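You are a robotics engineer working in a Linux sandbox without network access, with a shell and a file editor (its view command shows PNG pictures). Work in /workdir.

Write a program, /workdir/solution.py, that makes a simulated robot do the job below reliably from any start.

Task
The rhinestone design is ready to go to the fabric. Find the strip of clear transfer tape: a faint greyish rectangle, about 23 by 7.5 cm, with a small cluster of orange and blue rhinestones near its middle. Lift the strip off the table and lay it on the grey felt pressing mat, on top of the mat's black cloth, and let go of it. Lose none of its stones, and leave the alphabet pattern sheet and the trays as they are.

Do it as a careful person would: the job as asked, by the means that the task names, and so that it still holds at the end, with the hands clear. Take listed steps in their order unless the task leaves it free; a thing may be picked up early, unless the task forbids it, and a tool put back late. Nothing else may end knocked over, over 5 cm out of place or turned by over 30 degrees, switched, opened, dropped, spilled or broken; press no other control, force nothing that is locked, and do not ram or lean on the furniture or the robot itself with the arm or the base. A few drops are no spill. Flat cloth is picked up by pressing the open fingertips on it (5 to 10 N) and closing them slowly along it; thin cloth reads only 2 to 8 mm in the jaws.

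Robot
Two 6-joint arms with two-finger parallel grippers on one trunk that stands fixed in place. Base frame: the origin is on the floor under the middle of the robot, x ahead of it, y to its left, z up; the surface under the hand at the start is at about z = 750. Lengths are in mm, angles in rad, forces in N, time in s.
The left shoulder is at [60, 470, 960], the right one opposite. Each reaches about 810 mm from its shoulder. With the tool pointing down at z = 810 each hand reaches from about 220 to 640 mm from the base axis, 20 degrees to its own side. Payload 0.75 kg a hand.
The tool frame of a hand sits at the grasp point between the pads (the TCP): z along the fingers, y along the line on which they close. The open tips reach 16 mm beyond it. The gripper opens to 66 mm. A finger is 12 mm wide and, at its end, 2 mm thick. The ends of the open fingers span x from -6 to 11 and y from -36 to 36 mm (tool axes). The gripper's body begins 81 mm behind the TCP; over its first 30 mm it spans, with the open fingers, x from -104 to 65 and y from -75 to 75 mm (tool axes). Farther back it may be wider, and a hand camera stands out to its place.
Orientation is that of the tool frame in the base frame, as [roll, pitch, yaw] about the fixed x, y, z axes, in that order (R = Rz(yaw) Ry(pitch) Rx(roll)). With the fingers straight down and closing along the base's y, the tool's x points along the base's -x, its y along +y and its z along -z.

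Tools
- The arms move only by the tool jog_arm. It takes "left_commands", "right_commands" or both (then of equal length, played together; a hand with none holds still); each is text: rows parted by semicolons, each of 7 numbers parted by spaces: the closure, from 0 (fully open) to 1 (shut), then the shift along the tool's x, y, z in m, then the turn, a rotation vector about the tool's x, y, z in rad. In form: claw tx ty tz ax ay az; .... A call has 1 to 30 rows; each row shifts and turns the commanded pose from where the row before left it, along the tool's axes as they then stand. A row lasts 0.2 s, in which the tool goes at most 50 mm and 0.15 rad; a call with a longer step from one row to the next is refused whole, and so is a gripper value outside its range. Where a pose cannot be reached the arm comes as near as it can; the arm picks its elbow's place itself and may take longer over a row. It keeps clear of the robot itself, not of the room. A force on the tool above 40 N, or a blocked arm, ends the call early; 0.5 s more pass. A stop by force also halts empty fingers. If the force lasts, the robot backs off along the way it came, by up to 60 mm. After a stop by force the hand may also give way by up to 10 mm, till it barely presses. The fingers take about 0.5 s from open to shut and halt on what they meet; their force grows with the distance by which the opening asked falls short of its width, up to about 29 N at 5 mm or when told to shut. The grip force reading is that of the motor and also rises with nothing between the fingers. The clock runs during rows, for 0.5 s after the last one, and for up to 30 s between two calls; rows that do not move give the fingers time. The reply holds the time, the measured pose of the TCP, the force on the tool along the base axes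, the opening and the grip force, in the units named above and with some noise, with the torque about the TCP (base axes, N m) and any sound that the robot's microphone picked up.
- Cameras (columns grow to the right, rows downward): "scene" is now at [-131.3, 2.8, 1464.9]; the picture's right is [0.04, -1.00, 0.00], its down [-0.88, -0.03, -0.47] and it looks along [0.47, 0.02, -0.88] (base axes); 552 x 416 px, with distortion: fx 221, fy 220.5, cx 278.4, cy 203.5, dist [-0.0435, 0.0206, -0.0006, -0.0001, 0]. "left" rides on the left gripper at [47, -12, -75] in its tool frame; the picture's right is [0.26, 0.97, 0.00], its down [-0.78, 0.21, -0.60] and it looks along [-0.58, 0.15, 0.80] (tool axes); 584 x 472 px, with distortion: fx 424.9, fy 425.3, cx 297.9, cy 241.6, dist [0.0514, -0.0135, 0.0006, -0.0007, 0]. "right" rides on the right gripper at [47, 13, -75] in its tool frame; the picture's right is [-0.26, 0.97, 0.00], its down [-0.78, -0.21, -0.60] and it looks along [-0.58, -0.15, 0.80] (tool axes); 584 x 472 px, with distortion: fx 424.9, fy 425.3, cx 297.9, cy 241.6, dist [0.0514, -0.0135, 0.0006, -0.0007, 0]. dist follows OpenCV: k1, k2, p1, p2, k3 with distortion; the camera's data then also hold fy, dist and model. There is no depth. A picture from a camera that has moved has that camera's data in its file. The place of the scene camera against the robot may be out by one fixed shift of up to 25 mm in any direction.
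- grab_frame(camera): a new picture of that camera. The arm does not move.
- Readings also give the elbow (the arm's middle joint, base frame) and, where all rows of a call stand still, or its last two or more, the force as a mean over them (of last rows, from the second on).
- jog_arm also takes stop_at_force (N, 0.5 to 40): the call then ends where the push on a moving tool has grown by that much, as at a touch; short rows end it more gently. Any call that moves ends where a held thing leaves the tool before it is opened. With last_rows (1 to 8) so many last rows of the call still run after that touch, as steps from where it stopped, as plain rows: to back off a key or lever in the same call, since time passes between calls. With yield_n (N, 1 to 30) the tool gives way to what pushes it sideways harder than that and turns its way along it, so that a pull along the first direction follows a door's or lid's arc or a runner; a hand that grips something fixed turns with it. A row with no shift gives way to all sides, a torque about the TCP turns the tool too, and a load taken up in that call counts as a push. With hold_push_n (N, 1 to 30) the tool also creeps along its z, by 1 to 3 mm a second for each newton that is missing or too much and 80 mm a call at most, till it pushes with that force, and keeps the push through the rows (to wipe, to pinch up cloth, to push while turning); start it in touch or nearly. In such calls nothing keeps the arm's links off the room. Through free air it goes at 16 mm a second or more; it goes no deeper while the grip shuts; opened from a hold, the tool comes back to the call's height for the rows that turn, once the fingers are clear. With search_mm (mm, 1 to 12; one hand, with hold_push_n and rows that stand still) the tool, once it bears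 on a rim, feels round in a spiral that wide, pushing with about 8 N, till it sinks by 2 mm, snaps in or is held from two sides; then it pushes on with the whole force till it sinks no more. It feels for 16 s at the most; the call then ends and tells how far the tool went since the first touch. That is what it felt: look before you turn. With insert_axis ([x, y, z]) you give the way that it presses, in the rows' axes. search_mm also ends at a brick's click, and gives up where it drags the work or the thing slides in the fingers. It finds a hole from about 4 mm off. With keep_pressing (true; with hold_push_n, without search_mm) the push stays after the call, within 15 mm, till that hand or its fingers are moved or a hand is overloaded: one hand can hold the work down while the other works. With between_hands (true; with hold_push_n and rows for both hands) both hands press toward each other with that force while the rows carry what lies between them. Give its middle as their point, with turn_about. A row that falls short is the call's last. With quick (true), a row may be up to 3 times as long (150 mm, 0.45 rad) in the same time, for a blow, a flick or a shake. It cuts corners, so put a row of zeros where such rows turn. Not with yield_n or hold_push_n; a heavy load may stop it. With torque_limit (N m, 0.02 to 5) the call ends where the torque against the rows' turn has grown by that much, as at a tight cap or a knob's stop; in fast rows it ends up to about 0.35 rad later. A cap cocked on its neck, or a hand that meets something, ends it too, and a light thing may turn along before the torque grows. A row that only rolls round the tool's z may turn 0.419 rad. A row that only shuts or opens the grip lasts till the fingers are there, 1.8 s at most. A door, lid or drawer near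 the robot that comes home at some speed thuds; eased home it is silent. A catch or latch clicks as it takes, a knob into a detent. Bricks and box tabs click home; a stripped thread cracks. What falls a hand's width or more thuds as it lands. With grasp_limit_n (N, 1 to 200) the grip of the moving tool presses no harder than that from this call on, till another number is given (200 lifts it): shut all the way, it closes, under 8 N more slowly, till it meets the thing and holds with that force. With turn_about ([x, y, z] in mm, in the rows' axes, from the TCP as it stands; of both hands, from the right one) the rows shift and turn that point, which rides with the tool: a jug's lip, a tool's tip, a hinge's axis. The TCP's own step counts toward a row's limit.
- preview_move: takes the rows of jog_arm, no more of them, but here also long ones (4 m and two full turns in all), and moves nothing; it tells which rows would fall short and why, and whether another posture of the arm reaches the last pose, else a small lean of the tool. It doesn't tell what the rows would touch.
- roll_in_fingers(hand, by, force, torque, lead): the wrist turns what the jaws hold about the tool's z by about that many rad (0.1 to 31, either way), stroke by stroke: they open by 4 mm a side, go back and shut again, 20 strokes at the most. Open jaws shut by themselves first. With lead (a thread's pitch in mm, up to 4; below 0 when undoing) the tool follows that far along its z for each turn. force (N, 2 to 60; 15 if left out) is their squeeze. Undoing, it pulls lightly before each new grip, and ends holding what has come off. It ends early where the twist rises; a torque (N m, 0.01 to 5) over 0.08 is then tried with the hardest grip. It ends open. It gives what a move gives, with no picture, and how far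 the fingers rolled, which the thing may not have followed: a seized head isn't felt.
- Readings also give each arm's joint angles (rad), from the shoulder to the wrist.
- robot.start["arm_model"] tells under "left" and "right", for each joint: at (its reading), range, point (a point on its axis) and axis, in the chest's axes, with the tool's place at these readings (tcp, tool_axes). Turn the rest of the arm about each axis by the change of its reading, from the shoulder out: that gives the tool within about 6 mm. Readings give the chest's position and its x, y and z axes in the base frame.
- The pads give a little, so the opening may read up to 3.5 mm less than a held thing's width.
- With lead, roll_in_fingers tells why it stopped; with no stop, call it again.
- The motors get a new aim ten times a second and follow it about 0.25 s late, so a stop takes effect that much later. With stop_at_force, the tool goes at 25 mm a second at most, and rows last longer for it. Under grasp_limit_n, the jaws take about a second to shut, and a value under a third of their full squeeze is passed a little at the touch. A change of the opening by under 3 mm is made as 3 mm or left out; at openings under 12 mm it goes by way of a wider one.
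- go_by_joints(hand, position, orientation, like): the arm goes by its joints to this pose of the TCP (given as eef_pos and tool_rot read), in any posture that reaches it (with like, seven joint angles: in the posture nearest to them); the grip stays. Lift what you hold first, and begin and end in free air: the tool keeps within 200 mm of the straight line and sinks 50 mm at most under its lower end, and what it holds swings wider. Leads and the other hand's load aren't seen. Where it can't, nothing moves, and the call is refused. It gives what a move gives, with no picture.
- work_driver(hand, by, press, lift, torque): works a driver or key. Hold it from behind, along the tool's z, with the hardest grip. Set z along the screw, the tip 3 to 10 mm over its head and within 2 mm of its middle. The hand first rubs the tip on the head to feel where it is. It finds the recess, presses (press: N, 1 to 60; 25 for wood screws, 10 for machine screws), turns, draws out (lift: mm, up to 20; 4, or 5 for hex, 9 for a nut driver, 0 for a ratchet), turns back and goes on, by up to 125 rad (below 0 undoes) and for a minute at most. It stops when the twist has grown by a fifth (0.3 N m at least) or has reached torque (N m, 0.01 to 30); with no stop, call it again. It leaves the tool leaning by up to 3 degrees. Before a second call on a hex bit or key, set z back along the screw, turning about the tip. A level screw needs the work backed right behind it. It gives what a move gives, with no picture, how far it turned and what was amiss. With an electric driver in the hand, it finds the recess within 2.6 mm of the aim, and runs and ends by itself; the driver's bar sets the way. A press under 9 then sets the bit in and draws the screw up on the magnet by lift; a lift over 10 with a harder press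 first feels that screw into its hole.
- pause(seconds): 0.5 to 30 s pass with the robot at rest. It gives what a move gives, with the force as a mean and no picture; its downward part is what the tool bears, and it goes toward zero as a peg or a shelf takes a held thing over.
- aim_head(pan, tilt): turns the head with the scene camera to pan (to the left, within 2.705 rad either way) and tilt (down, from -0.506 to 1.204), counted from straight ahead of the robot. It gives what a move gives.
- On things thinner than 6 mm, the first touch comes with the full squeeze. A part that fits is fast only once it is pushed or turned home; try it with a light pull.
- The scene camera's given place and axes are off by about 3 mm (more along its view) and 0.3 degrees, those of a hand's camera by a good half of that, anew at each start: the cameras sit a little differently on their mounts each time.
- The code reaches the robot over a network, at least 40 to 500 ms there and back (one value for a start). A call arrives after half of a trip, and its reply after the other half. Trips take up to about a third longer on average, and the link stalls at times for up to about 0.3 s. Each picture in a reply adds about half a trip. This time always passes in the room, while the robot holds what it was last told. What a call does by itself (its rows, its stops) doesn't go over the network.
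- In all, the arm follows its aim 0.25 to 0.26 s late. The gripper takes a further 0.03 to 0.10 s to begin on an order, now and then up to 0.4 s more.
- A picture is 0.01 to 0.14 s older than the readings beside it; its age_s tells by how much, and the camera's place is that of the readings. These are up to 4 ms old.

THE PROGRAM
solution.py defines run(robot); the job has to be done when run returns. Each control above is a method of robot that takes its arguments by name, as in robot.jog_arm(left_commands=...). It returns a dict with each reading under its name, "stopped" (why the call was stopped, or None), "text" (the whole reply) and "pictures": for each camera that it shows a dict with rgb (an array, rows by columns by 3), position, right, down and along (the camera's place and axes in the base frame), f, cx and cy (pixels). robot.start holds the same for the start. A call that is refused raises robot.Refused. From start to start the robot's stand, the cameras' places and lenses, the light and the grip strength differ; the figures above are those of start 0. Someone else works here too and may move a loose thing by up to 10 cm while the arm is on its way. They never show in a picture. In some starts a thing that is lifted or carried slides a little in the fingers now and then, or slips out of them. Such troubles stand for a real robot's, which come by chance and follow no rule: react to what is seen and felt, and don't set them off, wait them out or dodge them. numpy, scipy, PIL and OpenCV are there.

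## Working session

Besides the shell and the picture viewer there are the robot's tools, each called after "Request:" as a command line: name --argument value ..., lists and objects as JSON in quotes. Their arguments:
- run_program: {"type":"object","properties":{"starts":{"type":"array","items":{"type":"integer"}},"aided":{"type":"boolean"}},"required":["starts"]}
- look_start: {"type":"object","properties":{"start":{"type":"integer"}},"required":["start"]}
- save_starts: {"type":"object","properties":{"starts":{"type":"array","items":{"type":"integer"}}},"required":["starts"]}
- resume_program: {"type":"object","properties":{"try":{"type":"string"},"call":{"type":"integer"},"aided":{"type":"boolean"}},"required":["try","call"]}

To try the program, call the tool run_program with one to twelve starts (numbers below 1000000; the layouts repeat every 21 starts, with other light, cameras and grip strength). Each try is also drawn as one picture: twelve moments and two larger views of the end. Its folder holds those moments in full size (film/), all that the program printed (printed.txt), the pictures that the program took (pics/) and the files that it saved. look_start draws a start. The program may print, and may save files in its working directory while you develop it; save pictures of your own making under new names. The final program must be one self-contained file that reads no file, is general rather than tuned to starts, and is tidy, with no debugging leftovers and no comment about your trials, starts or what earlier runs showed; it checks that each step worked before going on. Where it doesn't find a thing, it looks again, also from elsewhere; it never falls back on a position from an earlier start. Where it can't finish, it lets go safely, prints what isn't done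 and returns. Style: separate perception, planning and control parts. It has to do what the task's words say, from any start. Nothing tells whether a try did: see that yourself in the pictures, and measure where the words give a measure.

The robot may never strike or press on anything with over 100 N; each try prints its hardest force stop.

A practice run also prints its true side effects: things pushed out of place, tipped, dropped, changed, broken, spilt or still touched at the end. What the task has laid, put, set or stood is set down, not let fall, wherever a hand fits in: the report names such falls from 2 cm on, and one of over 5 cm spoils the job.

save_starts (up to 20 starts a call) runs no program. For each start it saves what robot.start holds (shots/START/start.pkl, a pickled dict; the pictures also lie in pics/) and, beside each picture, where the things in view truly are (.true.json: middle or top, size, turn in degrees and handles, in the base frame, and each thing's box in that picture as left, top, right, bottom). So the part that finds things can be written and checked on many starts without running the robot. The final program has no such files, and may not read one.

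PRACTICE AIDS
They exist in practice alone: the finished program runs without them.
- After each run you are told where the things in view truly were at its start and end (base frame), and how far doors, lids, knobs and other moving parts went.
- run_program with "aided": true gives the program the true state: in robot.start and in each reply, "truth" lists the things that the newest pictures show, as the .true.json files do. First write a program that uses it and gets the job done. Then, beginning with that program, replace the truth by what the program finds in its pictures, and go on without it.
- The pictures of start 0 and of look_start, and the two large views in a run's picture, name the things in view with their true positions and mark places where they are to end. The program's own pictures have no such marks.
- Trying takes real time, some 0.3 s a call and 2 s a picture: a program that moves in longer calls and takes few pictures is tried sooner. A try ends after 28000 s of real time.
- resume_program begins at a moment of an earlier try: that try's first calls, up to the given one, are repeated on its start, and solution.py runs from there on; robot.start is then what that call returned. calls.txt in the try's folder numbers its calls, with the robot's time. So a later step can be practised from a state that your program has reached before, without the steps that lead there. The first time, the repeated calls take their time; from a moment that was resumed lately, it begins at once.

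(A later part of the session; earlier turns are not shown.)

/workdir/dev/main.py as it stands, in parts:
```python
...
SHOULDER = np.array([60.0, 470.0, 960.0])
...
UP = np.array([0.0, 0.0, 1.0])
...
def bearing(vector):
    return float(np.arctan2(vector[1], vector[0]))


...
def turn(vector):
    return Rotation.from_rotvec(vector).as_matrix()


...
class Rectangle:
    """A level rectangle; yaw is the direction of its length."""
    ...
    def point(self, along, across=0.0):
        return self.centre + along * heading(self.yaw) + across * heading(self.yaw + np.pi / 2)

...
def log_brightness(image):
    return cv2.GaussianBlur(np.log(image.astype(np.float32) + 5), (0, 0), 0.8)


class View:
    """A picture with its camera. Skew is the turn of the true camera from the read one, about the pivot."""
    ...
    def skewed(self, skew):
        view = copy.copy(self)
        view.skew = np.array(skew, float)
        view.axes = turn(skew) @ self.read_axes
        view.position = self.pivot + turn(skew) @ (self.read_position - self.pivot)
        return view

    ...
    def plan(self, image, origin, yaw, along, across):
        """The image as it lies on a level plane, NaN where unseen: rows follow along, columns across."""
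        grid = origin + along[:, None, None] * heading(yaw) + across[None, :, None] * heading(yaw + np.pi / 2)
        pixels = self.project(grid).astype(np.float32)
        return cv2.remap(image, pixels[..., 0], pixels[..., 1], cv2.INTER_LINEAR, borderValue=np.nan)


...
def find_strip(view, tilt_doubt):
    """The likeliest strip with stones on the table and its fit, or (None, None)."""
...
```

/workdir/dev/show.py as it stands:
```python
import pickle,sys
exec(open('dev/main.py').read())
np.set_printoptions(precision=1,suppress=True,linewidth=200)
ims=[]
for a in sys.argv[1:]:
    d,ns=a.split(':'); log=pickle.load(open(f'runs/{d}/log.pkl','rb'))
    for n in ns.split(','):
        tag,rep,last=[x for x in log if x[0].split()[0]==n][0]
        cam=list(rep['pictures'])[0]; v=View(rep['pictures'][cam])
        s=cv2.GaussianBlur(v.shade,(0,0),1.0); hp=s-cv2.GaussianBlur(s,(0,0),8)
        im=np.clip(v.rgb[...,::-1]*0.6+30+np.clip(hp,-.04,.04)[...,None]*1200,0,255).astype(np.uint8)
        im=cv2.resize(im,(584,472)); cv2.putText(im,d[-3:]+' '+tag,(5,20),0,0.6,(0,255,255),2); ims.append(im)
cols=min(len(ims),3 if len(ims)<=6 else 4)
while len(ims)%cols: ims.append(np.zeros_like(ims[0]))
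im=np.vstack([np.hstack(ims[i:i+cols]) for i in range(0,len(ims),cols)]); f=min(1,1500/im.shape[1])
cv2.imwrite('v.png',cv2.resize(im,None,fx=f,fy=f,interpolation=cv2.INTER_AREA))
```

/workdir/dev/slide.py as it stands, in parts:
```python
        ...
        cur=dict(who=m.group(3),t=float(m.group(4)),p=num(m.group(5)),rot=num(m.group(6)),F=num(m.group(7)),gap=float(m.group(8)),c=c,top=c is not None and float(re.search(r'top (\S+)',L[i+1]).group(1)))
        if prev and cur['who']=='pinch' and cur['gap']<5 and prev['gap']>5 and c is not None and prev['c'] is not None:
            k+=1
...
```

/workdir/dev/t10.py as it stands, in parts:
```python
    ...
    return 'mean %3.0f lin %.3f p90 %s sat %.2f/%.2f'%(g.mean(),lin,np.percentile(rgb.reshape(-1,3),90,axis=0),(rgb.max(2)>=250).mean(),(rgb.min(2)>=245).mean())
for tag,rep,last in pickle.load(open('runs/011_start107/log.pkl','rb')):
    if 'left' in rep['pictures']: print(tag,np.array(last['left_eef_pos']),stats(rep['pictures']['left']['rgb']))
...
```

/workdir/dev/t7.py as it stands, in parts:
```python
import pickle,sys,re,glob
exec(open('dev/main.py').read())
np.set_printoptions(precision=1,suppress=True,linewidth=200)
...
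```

```bash
cd /workdir && for s in 305 308 309 310 311 307; do echo == $s; grep -v "^   \*" runs/014_start$s/dbg.txt | tail -12 | cut -c1-175 | sed 's/ stop=None//'; done; sed -i "s/cur\['who'\]=='pinch'/cur['who'] in ('pinch','_exp')/" dev/slide.py;  for d in runs/014_*; do python3 dev/slide.py $d | sed -E 's/.* gap ([0-9.]+) .* slide (\[.*\]) top ([0-9]+).*/g\1 \2 \3/' | tr '\n' ';' | tr -s ' '; echo; done
```

```text
== 305
[13 jog_ _exp] t=19.6 p=[381.3  34.1 777.3] rot=[3.101, 0.194, 2.321] F=[-8.2 11.6  5. ] gap=24.2 gf=0.1
      tape c [445. -38. 750.] top 750.0 open 1.0 corners [[547, -96, 750], [392, 68, 750], [342, 21, 750], [497, -143, 750]]
[14 grab _exp] left []
[15 jog_ _exp] t=22.4 p=[384.4  28.6 770.3] rot=[3.109, 0.22, 2.325] F=[-5.3  9.1 13.4] gap=24.1 gf=0.1
[16 grab _exp] left []
[17 jog_ _exp] t=29.3 p=[383.4  25.2 769.8] rot=[3.105, 0.225, 2.323] F=[-3.9  3.4 14.1] gap=1.6 gf=1.2
RESULT open 24 push 10 want 3 roll 2.8 held True
[18 jog_ _exp] t=31.0 p=[376.9  35.2 785.1] rot=[-3.135, 0.157, 2.332] F=[-1.2  1.5 -8.1] gap=0.0 gf=25.5
      tape c [450. -33. 750.] top 750.0 open 1.0 corners [[551, -94, 750], [400, 74, 750], [349, 29, 750], [500, -139, 750]]
[19 jog_ _exp] t=32.0 p=[384.   26.  821.8] rot=[-3.122, 0.23, 2.337] F=[  7.5 -11.7  -5.4] gap=0.0 gf=25.9
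      tape c [450. -33. 750.] top 750.0 open 1.0 corners [[551, -94, 750], [400, 74, 750], [349, 29, 750], [500, -139, 750]]
RESULT lifted False
== 308
[41 jog_ _exp] t=55.2 p=[378.8  35.  777.3] rot=[-3.121, 0.195, 2.307] F=[-11.1  14.9   4.6] gap=35.9 gf=0.1
      tape c [442. -38. 750.] top 750.0 open 1.0 corners [[543, -99, 750], [392, 69, 750], [341, 24, 750], [492, -144, 750]]
[42 jog_ _exp] t=57.9 p=[383.8  29.2 766.9] rot=[-3.117, 0.223, 2.305] F=[-9.8 12.1 13.1] gap=35.6 gf=0.1
      tape c [439. -46. 750.] top 750.0 open 1.0 corners [[534, -115, 750], [397, 64, 750], [343, 23, 750], [480, -157, 750]]
[43 jog_ _exp] t=64.7 p=[387.   28.2 766. ] rot=[-3.117, 0.232, 2.307] F=[-8.2 10.3 13.4] gap=0.9 gf=1.5
      tape c [429. -58. 750.] top 753.0 open 1.0 corners [[524, -128, 750], [390, 51, 751], [335, 12, 750], [470, -169, 750]]
RESULT open 36 push 10 want -2.2 roll -2.5 held True
[44 jog_ _exp] t=65.9 p=[380.7  37.8 781.1] rot=[3.122, 0.174, 2.302] F=[ 4.8 -4.8 -7.4] gap=0.7 gf=0.0
      tape c [427. -49. 751.] top 754.0 open 1.0 corners [[523, -118, 750], [386, 59, 751], [331, 19, 750], [469, -159, 750]]
[45 jog_ _exp] t=67.0 p=[385.2  30.7 813.9] rot=[3.121, 0.223, 2.301] F=[-1.5  3.3 -8.2] gap=0.7 gf=0.0
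      tape c [427. -49. 751.] top 754.0 open 1.0 corners [[523, -118, 750], [386, 59, 751], [331, 19, 750], [469, -159, 750]]
RESULT lifted True
== 309
[80 jog_ _exp] t=103.1 p=[453.8  55.5 778. ] rot=[-3.124, 0.185, 2.222] F=[-14.8  14.5   4.6] gap=36.0 gf=0.1
      tape c [516. -17. 751.] top 758.0 open 1.0 corners [[616, -79, 750], [467, 90, 751], [417, 46, 758], [565, -124, 750]]
[81 jog_ _exp] t=105.6 p=[459.2  50.1 768.9] rot=[-3.129, 0.218, 2.22] F=[-7.6  8.2 13.1] gap=35.9 gf=0.1
      tape c [519. -21. 750.] top 755.0 open 1.0 corners [[619, -84, 750], [471, 86, 751], [420, 42, 755], [568, -129, 750]]
[82 jog_ _exp] t=112.6 p=[462.5  49.4 768.3] rot=[-3.124, 0.231, 2.223] F=[-4.3  5.3 13.9] gap=1.4 gf=2.3
      tape c [514. -29. 751.] top 756.0 open 1.0 corners [[616, -88, 750], [459, 75, 750], [412, 31, 750], [566, -135, 750]]
RESULT open 36 push 10 want -1.5 roll -1.5 held True
[83 jog_ _exp] t=114.5 p=[451.7  59.5 777. ] rot=[3.133, 0.153, 2.213] F=[-3.2  1.9  0.1] gap=0.8 gf=0.1 stop=stopped in row 3 (left hand): the held thing left the tool; the c
      tape c [508. -21. 751.] top 758.0 open 1.0 corners [[612, -77, 750], [451, 82, 750], [406, 37, 750], [564, -125, 750]]
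[84 jog_ _exp] t=115.4 p=[458.3  53.4 798.9] rot=[3.138, 0.193, 2.213] F=[-2.9  1.5 -8.4] gap=0.8 gf=0.0
      tape c [508. -21. 751.] top 758.0 open 1.0 corners [[612, -77, 750], [451, 82, 750], [406, 37, 750], [564, -125, 750]]
RESULT lifted True
== 310
      tape c [487. -79. 750.] top 750.0 open 1.0 corners [[591, -137, 750], [433, 26, 750], [384, -22, 750], [541, -184, 750]]
[20 grab _exp] left []
[21 jog_ _exp] t=36.4 p=[425.4 -10.9 766. ] rot=[3.135, 0.244, 2.253] F=[-6.8 10.2 18.1] gap=1.2 gf=2.4
      tape c [470. -93. 752.] top 761.0 open 1.0 corners [[561, -169, 750], [432, 17, 750], [383, -16, 753], [504, -206, 750]]
RESULT open 24 push 15 want -3 roll -3.4 held True
[22 jog_ _exp] t=37.9 p=[417.2   2.2 769.6] rot=[3.069, 0.161, 2.237] F=[-4.2  6.6 -5.3] gap=0.0 gf=0.0
      tape c [465. -78. 752.] top 761.0 open 1.0 corners [[558, -150, 750], [423, 30, 750], [374, -4, 750], [502, -190, 750]]
[23 jog_ _exp] t=39.1 p=[419.   -1.2 780.8] rot=[3.072, 0.18, 2.237] F=[-5.1  7.3  3.6] gap=0.0 gf=0.0 stop=stopped in row 1 (left hand): the held thing left the tool; the com
      tape c [465. -78. 752.] top 761.0 open 1.0 corners [[558, -150, 750], [423, 30, 750], [374, -4, 750], [502, -190, 750]]
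[24 jog_ _exp] t=40.3 p=[421.2  -4.  791.1] rot=[3.07, 0.195, 2.236] F=[ 10.3 -13.4  -5.2] gap=0.0 gf=0.0
      tape c [465. -78. 752.] top 761.0 open 1.0 corners [[558, -150, 750], [423, 30, 750], [374, -4, 750], [502, -190, 750]]
RESULT lifted False
== 311
[41 jog_ _exp] t=60.2 p=[378.3  28.6 777.2] rot=[3.039, 0.197, 2.203] F=[-8.1 13.9  5.5] gap=24.3 gf=0.1
      tape c [436. -41. 752.] top 761.0 open 1.0 corners [[532, -109, 750], [391, 65, 751], [343, 29, 750], [478, -151, 750]]
[42 jog_ _exp] t=62.9 p=[383.7  20.  766. ] rot=[3.042, 0.237, 2.202] F=[-6.3  9.9 18.1] gap=24.0 gf=0.1
      tape c [443. -48. 751.] top 759.0 open 1.0 corners [[540, -114, 750], [396, 57, 750], [349, 21, 752], [487, -157, 750]]
[43 jog_ _exp] t=70.3 p=[384.9  16.9 765.9] rot=[3.044, 0.25, 2.196] F=[-6.9  7.8 19. ] gap=1.2 gf=6.6
      tape c [443. -49. 753.] top 767.0 open 0.96 corners [[537, -119, 750], [401, 52, 750], [359, 28, 752], [482, -159, 750]]
RESULT open 24 push 15 want 2.2 roll 2.3 held True
[44 jog_ _exp] t=72.3 p=[377.   29.7 773.3] rot=[3.072, 0.171, 2.206] F=[ 1.3 -1.1 -0.1] gap=0.0 gf=0.0 stop=stopped in row 3 (left hand): the held thing left the tool; the co
      tape c [432. -41. 754.] top 769.0 open 0.96 corners [[522, -116, 750], [396, 61, 750], [352, 40, 750], [465, -153, 750]]
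[45 jog_ _exp] t=73.6 p=[380.4  21.8 797.5] rot=[3.08, 0.217, 2.21] F=[-1.8  0.9 -8.5] gap=0.0 gf=0.1
      tape c [432. -41. 754.] top 768.0 open 0.96 corners [[522, -116, 750], [396, 61, 750], [352, 40, 750], [465, -153, 750]]
RESULT lifted False
== 307
[80 jog_ _exp] t=134.8 p=[406.9  12.9 777.8] rot=[-3.058, 0.187, 2.332] F=[-14.2  16.8   4.1] gap=28.0 gf=0.1
      tape c [471. -64. 751.] top 757.0 open 1.0 corners [[570, -128, 750], [423, 43, 750], [373, 1, 750], [518, -172, 750]]
[81 jog_ _exp] t=137.4 p=[411.9   6.9 770.1] rot=[-3.056, 0.215, 2.335] F=[-11.3  14.1  14.4] gap=28.0 gf=0.0
      tape c [476. -70. 751.] top 755.0 open 1.0 corners [[575, -134, 750], [427, 37, 751], [377, -5, 750], [523, -178, 750]]
[82 jog_ _exp] t=145.1 p=[414.7   3.9 769.8] rot=[-3.053, 0.236, 2.339] F=[-3.4  4.  13.9] gap=1.1 gf=30.8
      tape c [458. -84. 752.] top 762.0 open 0.99 corners [[546, -162, 750], [420, 25, 750], [375, -2, 750], [487, -197, 750]]
RESULT open 28 push 10 want -1.5 roll -1.7 held True
[83 jog_ _exp] t=146.4 p=[408.3  16.9 777. ] rot=[-3.094, 0.155, 2.333] F=[-2.7  3.3 -8.4] gap=1.1 gf=31.1
      tape c [452. -69. 753.] top 766.0 open 0.99 corners [[540, -147, 750], [413, 39, 750], [370, 13, 753], [482, -183, 750]]
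[84 jog_ _exp] t=147.6 p=[412.9   4.1 819. ] rot=[-3.089, 0.232, 2.328] F=[ 1.1 -1.1 -6.6] gap=1.1 gf=30.8
      tape c [455. -75. 768.] top 805.0 open 0.93 corners [[544, -145, 750], [417, 23, 788], [378, 1, 786], [487, -184, 750]]
RESULT lifted True
g0.0 [7.7 7. ] 750;g0.0 [-12.1 -11.3] 750;g0.0 [9.1 9.8] 750;g0.0 [-10. -10.6] 750;g0.0 [6.3 6.3] 751;g1.4 [ 6.4 -9.8] 763;
g0.0 [8.4 7.6] 750;g0.0 [-10. -9.9] 750;g0.0 [8.4 8.3] 750;g0.0 [-10.8 -9.9] 751;g0.0 [5.5 4.8] 753;g0.0 [-10.8 -10.8] 753;g1.5 [12. -8.7] 765;
g0.0 [-7.7 -7.8] 752;g0.0 [6.9 6.3] 750;g0.0 [-7.5 -8.1] 750;g0.0 [7. 4.1] 754;g0.0 [-4.3 -8.8] 757;g1.4 [ 7.8 -12. ] 766;
g0.0 [8.5 8.5] 750;g0.0 [ -9.4 -10. ] 750;g0.0 [7.5 5.6] 754;g0.0 [-10. -10.2] 754;g0.0 [6.9 3.6] 757;g0.0 [-4.2 -8.3] 759;g0.0 [ 7. -7.] 763;g1.7 [ 14.4 -11.4] 770;
g0.0 [-10. -10.2] 751;g0.0 [10.6 8.3] 754;g0.0 [ -9.8 -10.6] 755;g1.5 [14.2 2.6] 762;

g0.0 [-10.6 -11.5] 750;g0.0 [12.1 11.7] 752;g0.0 [ -3.4 -12.6] 760;g0.0 [12.2 12.5] 760;g0.0 [ -3. -10.1] 762;g0.0 [12.4 7.5] 762;g1.7 [ 10.9 -13.1] 771;
g0.0 [-12.7 -12.7] 752;g0.6 [10.7 9.2] 754;g0.0 [-15.9 -16.2] 754;g0.0 [10.2 9.4] 755;g1.1 [ 0.6 -13.4] 762;
g0.0 [15.7 15. ] 750;g0.9 [-13.3 -13.9] 753;
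g0.0 [15.6 16. ] 750;g0.0 [-15.8 -16.2] 750;g0.0 [16. 16.4] 750;g0.0 [-13.7 -13.9] 751;g0.0 [16.9 16.6] 752;g1.4 [-13. -16.2] 756;
g1.2 [ 3. -6.5] 761;
g0.0 [12.7 4.5] 759;g0.6 [-5.6 -8.1] 759;g1.2 [12.2 1.1] 767;
```

```bash
cd /workdir && python3 - <<'EOF'
import pickle
for s in (200,201,202,203,204,205,207):
    log=pickle.load(open(f'runs/013_start{s}/log.pkl','rb'))
    print(s,[x[0] for x in log if 'left' in x[1]['pictures']][-5:])
    for t in log[-1][1]['truth']:
        if t['name']=='transfer tape': print('   ',t['own_corners'])
EOF
```

```text
200 ['7 grab locate_strip', '11 grab pinch', '23 grab locate_cloth', '25 grab _one_look', '27 grab _one_look']
    [[560.0, -73.0, 750.0], [387.0, 64.0, 751.0], [348.0, 24.0, 751.0], [516.0, -125.0, 750.0]]
201 ['7 grab locate_strip', '11 grab pinch', '24 grab locate_cloth', '26 grab _one_look', '28 grab _one_look']
    [[600.0, -115.0, 750.0], [465.0, 63.0, 752.0], [422.0, 31.0, 754.0], [544.0, -154.0, 750.0]]
202 ['7 grab locate_strip', '11 grab pinch', '25 grab locate_cloth', '27 grab _one_look', '29 grab _one_look']
    [[552.0, -115.0, 750.0], [406.0, 54.0, 751.0], [366.0, 24.0, 751.0], [498.0, -157.0, 750.0]]
203 ['7 grab locate_strip', '11 grab pinch', '26 grab locate_cloth', '28 grab _one_look', '30 grab _one_look']
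    [[384.0, -107.0, 750.0], [374.0, 117.0, 763.0], [322.0, 112.0, 766.0], [316.0, -107.0, 750.0]]
204 ['19 grab locate_strip', '23 grab pinch', '38 grab locate_cloth', '40 grab _one_look', '42 grab _one_look']
    [[327.0, -60.0, 750.0], [410.0, 147.0, 765.0], [368.0, 167.0, 767.0], [265.0, -31.0, 750.0]]
205 ['7 grab locate_strip', '11 grab pinch', '25 grab locate_cloth', '27 grab _one_look', '29 grab _one_look']
    [[201.0, -47.0, 750.0], [348.0, 120.0, 766.0], [318.0, 150.0, 766.0], [153.0, 2.0, 747.0]]
207 ['5 grab locate_cloth', '7 grab locate_strip', '11 grab pinch', '28 grab locate_cloth']
    [[289.0, 42.0, 761.0], [423.0, 220.0, 763.0], [390.0, 250.0, 764.0], [237.0, 86.0, 761.0]]
```

```bash
cd /workdir && python3 dev/show.py 013_start201:26 013_start203:26,28,30 013_start204:38,42 013_start205:25 013_start207:28
```

```text
(no output)
```

View /workdir/v.png

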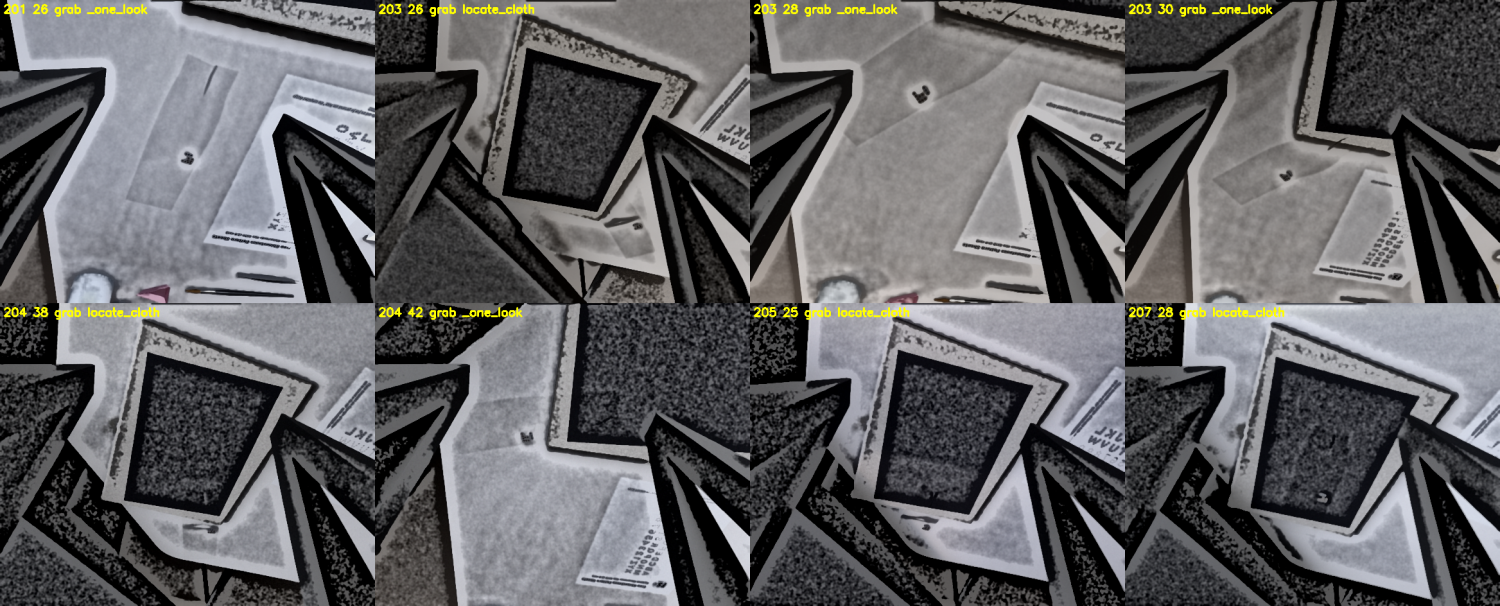

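```bash
cd /workdir && cat > dev/t8.py <<'EOF'
import pickle,sys
exec(open('dev/main.py').read())
tiles=[]
for d,n,z in [('013_start203','7',750),('013_start203','30',750),('013_start204','42',750),('013_start204','38',750),('013_start207','28',762),('011_start107','L',750),('011_start101','C',762),('011_start105','C',762),('011_start111','C',762),('011_start110','C',762)]:
    log=pickle.load(open(f'runs/{d}/log.pkl','rb'))
    if n=='L': tag,rep,last=[x for x in log if 'locate_strip' in x[0]][0]
    elif n=='C': tag,rep,last=[x for x in log if 'left' in x[1]['pictures']][-1]
    else: tag,rep,last=[x for x in log if x[0].split()[0]==n][0]
    v=View(rep['pictures']['left'])
    t=[t for t in rep['truth'] if t['name']=='transfer tape'][0]; c=np.array(t['own_corners'])
    r=Rectangle(np.array([*t['centre'][:2],z]),bearing(c[0]+c[3]-c[1]-c[2]),225,68)
    g=np.arange(-70,70,0.5); p=r.point(16,22)
    im=np.stack([v.plan(v.rgb[...,k].astype(np.float32),p,r.yaw,g,g) for k in (2,1,0)],-1)
    col=log_brightness(v.rgb); bl=v.plan(col[...,2]-col[...,0],p,r.yaw,g,g); bl=bl-np.nanmedian(bl)
    tiles.append(np.vstack([np.nan_to_num(im),np.repeat(np.nan_to_num(np.clip(128+200*bl,0,255))[...,None],3,2)]).astype(np.uint8))
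    print(d,tag,round(v.washed_out,2))
cv2.imwrite('v.png',np.vstack([np.hstack(tiles[:5]),np.hstack(tiles[5:])]))
EOF
python3 dev/t8.py
```

```text
013_start203 7 grab locate_strip 0.0
013_start203 30 grab _one_look 0.0
013_start204 42 grab _one_look 0.0
013_start204 38 grab locate_cloth 0.0
013_start207 28 grab locate_cloth 0.0
011_start107 7 grab locate_strip 0.2
011_start101 59 grab locate_cloth 0.0
011_start105 33 grab locate_cloth 0.0
011_start111 50 grab locate_cloth 0.05
011_start110 33 grab locate_cloth 0.0
```

View /workdir/v.png

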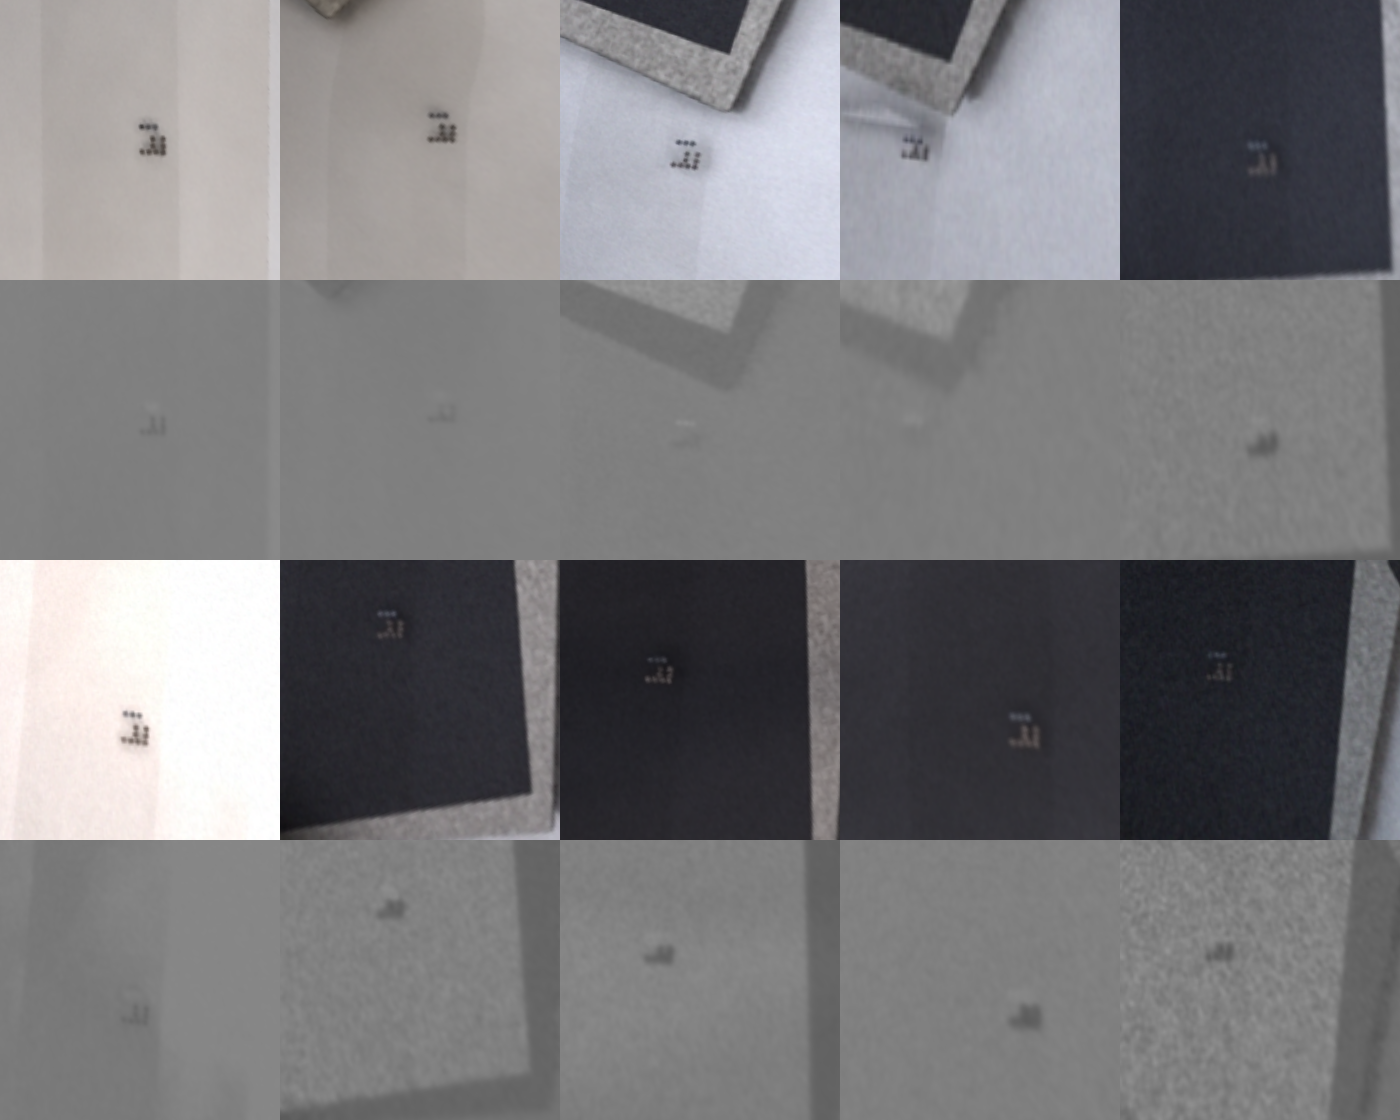

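```bash
cd /workdir && for d in 011_start110 011_start102 011_start108 013_start201 010_start1 011_start105 014_start304 014_start306; do echo "$d: $(grep -E '^\[[0-9]+ jog' runs/$d/dbg.txt | sed -E 's/^\[([0-9]+) jog_ (\w*)\] t=([0-9.]+).*gap=(\S+) gf=(\S+).*/\2 \3 \4\/\5/' | awk '{split($3,a,"/"); if (a[1]<31) printf "%s@%s %s; ", substr($1,1,3),$2,$3}' | tail -c 330)"; done; python3 - <<'EOF'
import pickle
EOF
grep -h -o "stop=stopped.*" runs/01*/dbg.txt | sort | uniq -c | sort -rn | cut -c1-260 | head
```

```text
011_start110: pin@19.4 20.0/0.1; pin@20.7 20.0/0.0; pin@23.4 20.0/0.1; pin@30.0 1.8/3.2; lif@31.2 1.8/3.1; lif@32.3 1.8/3.1; lif@34.7 1.8/3.1; lay@38.0 1.8/2.6; lay@40.5 1.8/3.1; lay@42.2 1.8/2.4; lay@43.8 1.8/2.9; lay@45.7 1.8/2.8; lay@47.3 1.8/2.8; lay@48.6 1.8/2.9; lay@49.5 1.8/2.9; rel@55.9 29.2/0.0; rel@57.5 29.2/0.1; 
011_start102: 0/0.0; pin@22.4 20.0/0.0; pin@29.1 1.6/12.0; lif@30.3 1.6/12.3; lif@31.2 1.6/11.9; lif@33.6 1.6/12.7; lay@36.9 1.6/12.5; lay@38.8 1.6/11.9; lay@40.1 1.6/11.7; lay@41.9 1.6/12.5; lay@43.8 1.6/11.9; lay@45.4 1.6/12.7; lay@46.5 1.6/12.1; lay@47.3 1.6/11.7; rel@48.7 1.6/12.2; rel@50.4 23.9/0.1; rel@52.0 23.9/0.0; rel@52.9 23.9/0.1; 
011_start108: 5/0.0; pin@22.4 20.5/0.1; pin@25.1 20.5/0.1; pin@32.0 1.6/10.6; lif@33.4 1.6/11.0; lif@34.5 1.6/10.9; lif@37.1 1.6/10.3; lay@40.5 1.6/11.2; lay@43.0 1.6/11.1; lay@44.8 1.6/10.7; lay@46.8 1.6/11.4; lay@48.8 1.6/10.7; lay@50.6 1.6/10.6; lay@51.9 1.6/10.6; lay@52.9 1.6/11.0; rel@55.2 30.1/0.0; rel@56.9 30.1/0.1; rel@58.1 30.1/0.0; 
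013_start201: pin@18.1 27.9/0.0; pin@19.0 27.9/0.0; pin@21.6 27.9/0.1; pin@29.0 1.8/7.3; lif@30.1 1.8/6.3; lif@31.1 1.8/6.7; lif@32.7 1.8/6.3; lif@34.6 0.0/19.8; lif@36.0 0.0/20.4; 
010_start1: 2; lif@35.3 1.5/8.0; lif@36.7 1.5/7.7; lif@38.5 1.5/7.8; lif@40.4 1.5/7.4; lif@41.4 1.5/7.7; lif@42.6 1.5/7.3; lay@46.1 1.5/7.5; lay@48.7 1.5/7.3; lay@50.3 1.5/7.3; lay@52.0 1.5/7.5; lay@53.8 1.5/7.7; lay@55.8 1.5/7.4; lay@57.3 1.5/7.5; lay@58.5 1.5/7.6; lay@59.5 1.5/7.2; rel@62.1 30.3/0.0; rel@63.7 30.3/0.1; rel@64.6 30.3/0.0; 
011_start105: pin@18.5 20.2/0.0; pin@19.7 20.2/0.0; pin@22.3 20.2/0.0; pin@25.1 1.4/23.1; lif@26.3 1.4/22.5; lif@27.3 1.4/22.6; lif@29.5 1.4/23.2; lay@32.9 1.4/23.5; lay@34.8 1.4/22.8; lay@36.2 1.4/23.1; lay@38.0 1.4/22.9; lay@39.9 1.4/22.7; lay@41.4 1.4/23.1; lay@42.5 1.4/23.6; lay@43.4 1.4/23.2; rel@45.4 29.7/0.0; rel@47.0 29.7/0.1; 
014_start304: 1/0.1; _ex@46.3 0.0/25.8; _ex@47.5 0.0/25.8; _ex@48.5 0.0/25.7; _ex@49.7 0.0/25.5; _ex@56.9 23.7/0.2; _ex@57.9 23.7/0.1; _ex@60.5 23.7/0.0; _ex@62.9 0.0/26.0; _ex@64.1 0.0/25.7; _ex@65.3 0.0/25.4; _ex@66.5 0.0/25.4; _ex@73.7 24.4/0.1; _ex@74.7 24.4/0.0; _ex@77.3 24.1/0.0; _ex@80.1 1.5/32.9; _ex@81.3 1.5/33.7; _ex@82.3 1.5/33.1; 
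014_start306: 0.0/19.7; _ex@102.4 0.0/19.4; _ex@103.5 0.0/19.4; _ex@104.7 0.0/19.7; _ex@111.7 27.6/0.0; _ex@112.9 27.6/0.0; _ex@115.5 27.6/0.0; _ex@117.8 0.0/19.4; _ex@119.0 0.0/19.5; _ex@120.0 0.0/20.0; _ex@121.3 0.0/19.9; _ex@128.3 27.8/0.0; _ex@129.3 27.8/0.1; _ex@131.9 27.8/0.0; _ex@135.4 1.7/25.3; _ex@136.6 1.7/25.0; _ex@137.6 1.7/25.1; 
      5 stop=stopped in row 3 (left hand): the held thing left the tool; the commanded pose is now the measured one
      1 stop=stopped in row 1 (left hand): the held thing left the tool; the commanded pose is now the measured one
```

```bash
cd /workdir && grep -n "^\[1[345] " runs/013_start201/dbg.txt | cut -c1-170; cat > solution.py <<'EOF'
import numpy as np
from scipy.spatial.transform import Rotation
def run(robot):
    R = Rotation.from_euler("xyz", robot.start["left_tool_rot"]).as_matrix()
    def go(tag, cl, **kw):
        r = robot.jog_arm(left_commands="; ".join(f"{c:.5f} 0 0 0 0 0 0" for c in cl), **kw)
        print(tag, r["time"], r["left_eef_pos"], r["left_wrist_force"], r["left_finger_gap"], r["left_gripper_force"], r["stopped"], [k for k in r if not k.startswith(("left", "right", "chest", "head", "time", "pictures", "text", "stopped", "truth"))])
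        return r
    push = dict(hold_push_n=6.0, insert_axis=[float(v) for v in R.T @ [0, 0, -1]])
    r = go("close", [*np.linspace(1 - 28 / 66, 0.92, 6)[1:], 1], **push)
    print(r["text"][:300], "...", r["text"][-400:])
    go("still", [1])
    go("limit200", [1], grasp_limit_n=200)
    go("limit25", [1], grasp_limit_n=25)
    go("0.995", [0.995, 1], grasp_limit_n=200)
EOF
```

```text
25:[13 jog_ pinch] t=19.0 p=[448.   32.6 778.5] rot=[-3.101, 0.218, 2.385] F=[-9.2  9.   4.5] gap=27.9 gf=0.0 stop=None
27:[14 jog_ pinch] t=21.6 p=[450.8  28.6 770.3] rot=[-3.099, 0.237, 2.384] F=[-7.2  8.9 10.4] gap=27.9 gf=0.1 stop=None
29:[15 jog_ pinch] t=29.0 p=[452.3  27.2 770.2] rot=[-3.098, 0.244, 2.384] F=[-6.2  6.2 11.3] gap=1.8 gf=7.3 stop=None
```

Request:
resume_program --try "013_start201" --call 14

```text
start 201: the program ran to its end; ended at 32 s after 5 calls; force stops 0; side effects: transfer tape is still touched; picture: runs/015_start201/film.png
truly, at the start (base frame, mm): transfer tape middle [515.0, -38.0, 750.0], its own corners [[617.0, -96.0, 750.0], [463.0, 68.0, 750.0], [413.0, 21.0, 750.0], [568.0, -143.0, 750.0]], 100% lying open; pressing mat top [407.0, 230.0, 762.0], turned -135.0 degrees; black patch middle [405.0, 228.0, 762.0], its own corners [[420.0, 379.0, 762.0], [260.0, 187.0, 762.0], [390.0, 78.0, 762.0], [551.0, 270.0, 762.0]], 100% lying open; pressing mat middle [407.0, 230.0, 756.0], turned -135.0 degrees; pattern sheet middle [672.0, 64.0, 750.0], its own corners [[849.0, 25.0, 750.0], [649.0, 244.0, 750.0], [494.0, 102.0, 750.0], [694.0, -117.0, 750.0]], 100% lying open; tray of orange stones middle [608.0, 481.0, 755.0], turned 135.0 degrees; roll of transfer tape middle [686.0, -354.0, 784.0], turned 135.0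 degrees; tray of green stones middle [714.0, 375.0, 755.0], turned 135.0 degrees
truly, at the end (base frame, mm): transfer tape middle [510.0, -46.0, 753.0], its own corners [[604.0, -115.0, 750.0], [459.0, 55.0, 750.0], [428.0, 29.0, 750.0], [549.0, -156.0, 750.0]], 94% lying open; pressing mat top [407.0, 230.0, 762.0], turned -135.0 degrees; black patch middle [405.0, 228.0, 762.0], its own corners [[420.0, 379.0, 762.0], [260.0, 187.0, 762.0], [390.0, 78.0, 762.0], [551.0, 270.0, 762.0]], 100% lying open; pressing mat middle [407.0, 230.0, 756.0], turned -135.0 degrees; pattern sheet middle [672.0, 64.0, 750.0], its own corners [[849.0, 25.0, 750.0], [649.0, 244.0, 750.0], [494.0, 102.0, 750.0], [694.0, -117.0, 750.0]], 100% lying open; tray of blue stones middle [820.0, 156.0, 755.0], turned 135.0 degrees; tweezer leg middle [849.0, -74.0, 754.0], turned to -0.0 degrees (shut 0.0, open 4.0); tweezers middle [857.0, -72.0, 754.0], turned 135.0 degrees; tray of green stones middle [714.0, 375.0, 755.0], turned 135.0 degrees; tray of purple stones middle [820.0, 269.0, 755.0], turned 135.0 degrees; roll of transfer tape middle [686.0, -354.0, 784.0], turned 135.0 degrees; pink sorting tray middle [773.0, -282.0, 755.0], turned -130.0 degrees
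truly, parts that move: tweezer leg turns from 0 (shut) to 4 (open) degrees: -0 at the start, -0 to -0 on the way, -0 at the end
close 29.0 [452.2, 27.2, 770.3] [-6.5, 7.4, 11.3] 1.8 6.3 None []
time: 29.0
left_eef_pos: [452.2, 27.2, 770.3]
left_tool_rot: [-3.098, 0.244, 2.384]
left_wrist_force: [-6.5, 7.4, 11.3]
left_mean force: [-6.31, 6.88, 10.63]
left_torque: [0.12, 0.07, -0.01]
left_finger_gap: 1.8
left_gripper_force: 6.3
left_joint angles: [0.838, 0.913, 0.0, 1.115, 0.03, 0.867, 0.058 ... 9, -1.45]
right_torque: [-0.07, -0.08, -0.01]
right_finger_gap: 66.0
right_gripper_force: 0.0
right_joint angles: [0.524, -0.241, 0.0, 2.039, 0.007, 1.344, 0.225]
right_elbow: [48.0, -477.1, 1265.9]
left joints allow a turn about the tool's z of: [2.967, -2.967]
chest position: [-0.1, -0.0, 959.9]
chest axes: [[1.0, 0.0, 0.0001], [0.0, 1.0, 0.0], [-0.0001, 0.0, 1.0]]
head pan, tilt: [0.208, 0.909]
still 29.7 [452.3, 27.1, 770.3] [-6.3, 6.8, 11.1] 1.8 6.6 None []
limit200 30.5 [452.3, 27.1, 770.3] [-5.9, 6.9, 10.5] 1.8 6.3 None []
limit25 31.3 [452.6, 26.7, 770.3] [6.2, -7.9, 10.7] 1.5 28.1 None []
0.995 32.2 [452.7, 26.5, 769.8] [6.8, -9.0, 10.9] 1.5 28.3 None []
```

```bash
cd /workdir && cat > solution.py <<'EOF'
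import numpy as np, os
from scipy.spatial.transform import Rotation
def run(robot):
    n = int(os.path.basename(os.getcwd())[:3])
    R = Rotation.from_euler("xyz", robot.start["left_tool_rot"]).as_matrix()
    def go(tag, cl, **kw):
        r = robot.jog_arm(left_commands="; ".join(f"{c:.5f} 0 0 0 0 0 0" for c in cl), **kw)
        print(tag, r["time"], r["left_eef_pos"], r["left_wrist_force"], r["left_finger_gap"], r["left_gripper_force"], r["stopped"])
        return r
    push = dict(hold_push_n=6.0, insert_axis=[float(v) for v in R.T @ [0, 0, -1]])
    if n % 2 == 0:
        for o in (24, 20, 16, 12, 8): go(f"push {o}", [1 - o / 66], **push)
        go("shut", [1])
    else:
        go("plain", [*(1 - np.array([24, 20, 16, 12, 8, 4]) / 66), 1])
    go("still", [1])
EOF
```

```text
(no output)
```

Request:
resume_program --try "013_start201" --call 14

```text
start 201: the program ran to its end; ended at 30 s after 7 calls; force stops 0; side effects: transfer tape is still touched; picture: runs/016_start201/film.png
truly, at the start (base frame, mm): transfer tape middle [515.0, -38.0, 750.0], its own corners [[617.0, -96.0, 750.0], [463.0, 68.0, 750.0], [413.0, 21.0, 750.0], [568.0, -143.0, 750.0]], 100% lying open; pressing mat top [407.0, 230.0, 762.0], turned -135.0 degrees; black patch middle [405.0, 228.0, 762.0], its own corners [[420.0, 379.0, 762.0], [260.0, 187.0, 762.0], [390.0, 78.0, 762.0], [551.0, 270.0, 762.0]], 100% lying open; pressing mat middle [407.0, 230.0, 756.0], turned -135.0 degrees; pattern sheet middle [672.0, 64.0, 750.0], its own corners [[849.0, 25.0, 750.0], [649.0, 244.0, 750.0], [494.0, 102.0, 750.0], [694.0, -117.0, 750.0]], 100% lying open; tray of orange stones middle [608.0, 481.0, 755.0], turned 135.0 degrees; roll of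 transfer tape middle [686.0, -354.0, 784.0], turned 135.0 degrees; tray of green stones middle [714.0, 375.0, 755.0], turned 135.0 degrees
truly, at the end (base frame, mm): transfer tape middle [515.0, -43.0, 755.0], its own corners [[613.0, -107.0, 750.0], [458.0, 55.0, 752.0], [428.0, 29.0, 754.0], [560.0, -151.0, 750.0]], 92% lying open; pressing mat top [407.0, 230.0, 762.0], turned -135.0 degrees; rhinestone middle [530.0, -37.0, 761.0], turned -159.0 degrees; rhinestone middle [532.0, -34.0, 761.0], turned 15.0 degrees; rhinestone middle [535.0, -32.0, 760.0], turned -29.0 degrees; rhinestone middle [538.0, -37.0, 760.0], turned -138.0 degrees; rhinestone middle [542.0, -34.0, 759.0], turned -51.0 degrees; rhinestone middle [540.0, -40.0, 759.0], turned -6.0 degrees; rhinestone middle [538.0, -46.0, 759.0], turned -52.0 degrees; rhinestone middle [541.0, -44.0, 759.0], turned -12.0 degrees; rhinestone middle [543.0, -41.0, 759.0], turned 35.0 degrees; black patch middle [405.0, 228.0, 762.0], its own corners [[420.0, 379.0, 762.0], [260.0, 187.0, 762.0], [390.0, 78.0, 762.0], [551.0, 270.0, 762.0]], 100% lying open; pressing mat middle [407.0, 230.0, 756.0], turned -135.0 degrees; pattern sheet middle [672.0, 64.0, 750.0], its own corners [[849.0, 25.0, 750.0], [649.0, 244.0, 750.0], [494.0, 102.0, 750.0], [694.0, -117.0, 750.0]], 100% lying open; tray of blue stones middle [820.0, 156.0, 755.0], turned 135.0 degrees; tweezer leg middle [849.0, -74.0, 754.0], turned to -0.0 degrees (shut 0.0, open 4.0)
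truly, parts that move: tweezer leg turns from 0 (shut) to 4 (open) degrees: -0 at the start, -0 to -0 on the way, -0 at the end
push 24 22.8 [451.6, 28.1, 770.4] [-12.5, 14.2, 10.8] 24.0 0.0 None
push 20 24.2 [451.9, 27.8, 770.3] [-1.7, 2.2, 9.8] 20.4 0.0 None
push 16 25.7 [452.4, 27.5, 770.2] [-2.5, 3.0, 10.5] 15.6 0.1 None
push 12 26.6 [452.4, 27.7, 770.2] [-11.0, 13.1, 9.6] 12.3 0.1 None
push 8 28.1 [452.5, 27.4, 770.2] [-2.2, 1.6, 9.9] 2.4 1.9 None
shut 29.0 [452.9, 26.8, 770.2] [5.8, -5.8, 11.3] 1.5 19.5 None
still 29.8 [452.9, 26.8, 770.2] [5.1, -5.5, 10.0] 1.5 19.9 None
```

Request:
resume_program --try "013_start201" --call 14

```text
start 201: the program ran to its end; ended at 26 s after 2 calls; force stops 0; side effects: transfer tape is still touched; picture: runs/017_start201/film.png
truly, at the start (base frame, mm): transfer tape middle [515.0, -38.0, 750.0], its own corners [[617.0, -96.0, 750.0], [463.0, 68.0, 750.0], [413.0, 21.0, 750.0], [568.0, -143.0, 750.0]], 100% lying open; pressing mat top [407.0, 230.0, 762.0], turned -135.0 degrees; black patch middle [405.0, 228.0, 762.0], its own corners [[420.0, 379.0, 762.0], [260.0, 187.0, 762.0], [390.0, 78.0, 762.0], [551.0, 270.0, 762.0]], 100% lying open; pressing mat middle [407.0, 230.0, 756.0], turned -135.0 degrees; pattern sheet middle [672.0, 64.0, 750.0], its own corners [[849.0, 25.0, 750.0], [649.0, 244.0, 750.0], [494.0, 102.0, 750.0], [694.0, -117.0, 750.0]], 100% lying open; tray of orange stones middle [608.0, 481.0, 755.0], turned 135.0 degrees; roll of transfer tape middle [686.0, -354.0, 784.0], turned 135.0 degrees; tray of green stones middle [714.0, 375.0, 755.0], turned 135.0 degrees
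truly, at the end (base frame, mm): transfer tape middle [508.0, -46.0, 755.0], its own corners [[600.0, -118.0, 750.0], [458.0, 56.0, 750.0], [427.0, 31.0, 756.0], [545.0, -157.0, 750.0]], 93% lying open; pressing mat top [407.0, 230.0, 762.0], turned -135.0 degrees; rhinestone middle [524.0, -41.0, 760.0], turned -163.0 degrees; rhinestone middle [526.0, -39.0, 760.0], turned 10.0 degrees; rhinestone middle [529.0, -37.0, 759.0], turned -34.0 degrees; rhinestone middle [531.0, -43.0, 759.0], turned -143.0 degrees; rhinestone middle [535.0, -40.0, 758.0], turned -55.0 degrees; rhinestone middle [533.0, -45.0, 758.0], turned -11.0 degrees; rhinestone middle [531.0, -51.0, 758.0], turned -56.0 degrees; rhinestone middle [534.0, -49.0, 758.0], turned -17.0 degrees; rhinestone middle [536.0, -47.0, 758.0], turned 31.0 degrees; black patch middle [405.0, 228.0, 762.0], its own corners [[420.0, 379.0, 762.0], [260.0, 187.0, 762.0], [390.0, 78.0, 762.0], [551.0, 270.0, 762.0]], 100% lying open; pressing mat middle [407.0, 230.0, 756.0], turned -135.0 degrees; pattern sheet middle [672.0, 64.0, 750.0], its own corners [[849.0, 25.0, 750.0], [649.0, 244.0, 750.0], [494.0, 102.0, 750.0], [694.0, -117.0, 750.0]], 100% lying open; tray of blue stones middle [820.0, 156.0, 755.0], turned 135.0 degrees; tweezer leg middle [849.0, -74.0, 754.0], turned to -0.0 degrees (shut 0.0, open 4.0)
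truly, parts that move: tweezer leg turns from 0 (shut) to 4 (open) degrees: -0 at the start, -0 to -0 on the way, -0 at the end
plain 25.2 [451.5, 28.0, 770.3] [-1.6, 2.2, 10.1] 1.5 28.4 None
still 25.9 [451.5, 28.0, 770.3] [-1.5, 2.0, 9.5] 1.5 28.3 None
```

```bash
cd /workdir && cat > dev/t9.py <<'EOF'
import pickle,sys,re,glob
def dbg(*a): pass
exec(open('dev/main.py').read())
np.set_printoptions(precision=1,suppress=True,linewidth=200)
num=lambda s:np.array([float(x) for x in re.findall(r'-?\d+\.?\d*',s)])
for d in sys.argv[1:]:
    log=pickle.load(open(d+'/log.pkl','rb'))
    L=open(d+'/dbg.txt').read().split('\n')
    cs=np.radians(num(re.search(r'skew \[(.*?)\]',[l for l in L if 'find_cloth c' in l][2]).group(1)))
    c=[x for x in log if 'locate_cloth' in x[0]][0]
    bend=turn(-bearing(np.array(c[2]['left_eef_pos'])-SHOULDER)*UP)@cs
    out=[]
    for tag,rep,last in [x for x in log if 'locate_strip' in x[0]][:7]:
        p=np.array(last['left_eef_pos']); v=View(rep['pictures']['left'],p).skewed(turn(bearing(p-SHOULDER)*UP)@bend)
        if v.washed_out<0.03: continue
        t=[t for t in rep['truth'] if t['name']=='transfer tape']
        s,f=find_strip(v,0.004)
        out.append(f"  {tag.split()[0]} wash {v.washed_out:.2f} "+('None' if s is None else f"err {s.shape.centre[:2]-t[0]['centre'][:2]} yaw {np.degrees(s.shape.yaw):.0f} size {s.shape.length:.0f} {s.shape.width:.0f} sup {f.support}"))
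    if out: print(d); print('\n'.join(out))
EOF
python3 dev/t9.py runs/01[1-4]_*
```

```text
runs/011_start101
  7 wash 0.21 err [-1.2 -1.3] yaw -47 size 226 68 sup [0.9 1.  1.  1. ]
runs/011_start107
  7 wash 0.20 err [-1.5 -5.4] yaw -47 size 224 67 sup [0.5 0.5 1.  1. ]
  20 wash 0.08 err [ 0.4 -7. ] yaw -48 size 220 67 sup [0.9 0.8 0.9 1. ]
  33 wash 0.34 None
  35 wash 0.40 None
  37 wash 0.09 err [11.5 -1.5] yaw -46 size 219 85 sup [1.  0.3 1.  0.8]
  45 wash 0.27 err [1.9 1.5] yaw -44 size 226 81 sup [0.3 0.6 0.9 0.8]
  47 wash 0.28 err [-3.5 -2.3] yaw -44 size 227 67 sup [0.2 0.  0.9 1. ]
runs/011_start111
  9 wash 0.14 err [-3.7 -4.3] yaw -47 size 229 69 sup [0.9 1.  1.  1. ]
  24 wash 0.17 err [-3.9 -3.4] yaw -48 size 228 69 sup [0.9 1.  1.  1. ]Traceback (most recent call last):
  File "/workdir/dev/t9.py", line 9, in <module>
    cs=np.radians(num(re.search(r'skew \[(.*?)\]',[l for l in L if 'find_cloth c' in l][2]).group(1)))
                                                  ~~~~~~~~~~~~~~~~~~~~~~~~~~~~~~~~~~~~~^^^
IndexError: list index out of range
```

```bash
cd /workdir && python3 dev/t9.py runs/01[34]_*; python3 - <<'EOF'
import pickle,sys
def dbg(*a): pass
exec(open('dev/main.py').read())
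log=pickle.load(open('runs/012_start107/log.pkl','rb'))
print([(t.split()[0],list(r['pictures'])[0][0],round(View(list(r['pictures'].values())[0]).washed_out,2)) for t,r,l in log])
log=pickle.load(open('runs/011_start107/log.pkl','rb'))
print([(t,round(View(list(r['pictures'].values())[0]).washed_out,2)) for t,r,l in log])
EOF
python3 dev/show.py 011_start107:7,11,33,37,45,47
```

```text
runs/014_start310
  7 wash 0.04 err [3.6 1. ] yaw -46 size 225 68 sup [0.4 1.  1.  1. ]
  8 wash 0.04 err [2.9 1.2] yaw -46 size 224 68 sup [0.5 1.  1.  1. ]
  10 wash 0.07 err [2.5 0.1] yaw -46 size 225 68 sup [0.9 1.  1.  1. ]
  11 wash 0.04 err [2.  0.7] yaw -46 size 224 68 sup [0.9 1.  1.  1. ]
[('3', 'l', 0.27), ('4', 'l', 0.28), ('5', 'l', 0.37), ('6', 'l', 0.21), ('7', 'l', 0.15), ('8', 'l', 0.22), ('10', 'l', 0.35), ('12', 'l', 0.23), ('14', 'l', 0.12), ('16', 'l', 0.2), ('18', 'l', 0.15), ('20', 'l', 0.33), ('22', 'l', 0.09), ('24', 'l', 0.2), ('26', 'l', 0.2), ('27', 'l', 0.16), ('28', 'l', 0.29), ('29', 'l', 0.05), ('31', 'l', 0.25), ('32', 'l', 0.38), ('33', 'l', 0.12), ('34', 'l', 0.27), ('36', 'l', 0.35), ('37', 'l', 0.5), ('38', 'l', 0.17), ('39', 'l', 0.15), ('43', 'l', 0.12), ('44', 'l', 0.46), ('45', 'l', 0.15), ('46', 'l', 0.06), ('48', 'l', 0.2), ('49', 'l', 0.1), ('50', 'l', 0.19), ('51', 'l', 0.09)]
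[('2 grab cloth_from_head', 0.0), ('4 grab cloth_from_head', 0.0), ('5 grab locate_cloth', 0.19), ('7 grab locate_strip', 0.2), ('11 grab pinch', 0.17), ('20 grab locate_strip', 0.08), ('24 grab pinch', 0.17), ('33 grab locate_strip', 0.34), ('35 grab locate_strip', 0.4), ('37 grab locate_strip', 0.09), ('41 grab pinch', 0.45), ('45 grab locate_strip', 0.27), ('47 grab locate_strip', 0.28), ('49 grab locate_strip', 0.41), ('51 grab locate_strip', 0.23), ('53 grab locate_strip', 0.09), ('57 grab pinch', 0.11)]
```

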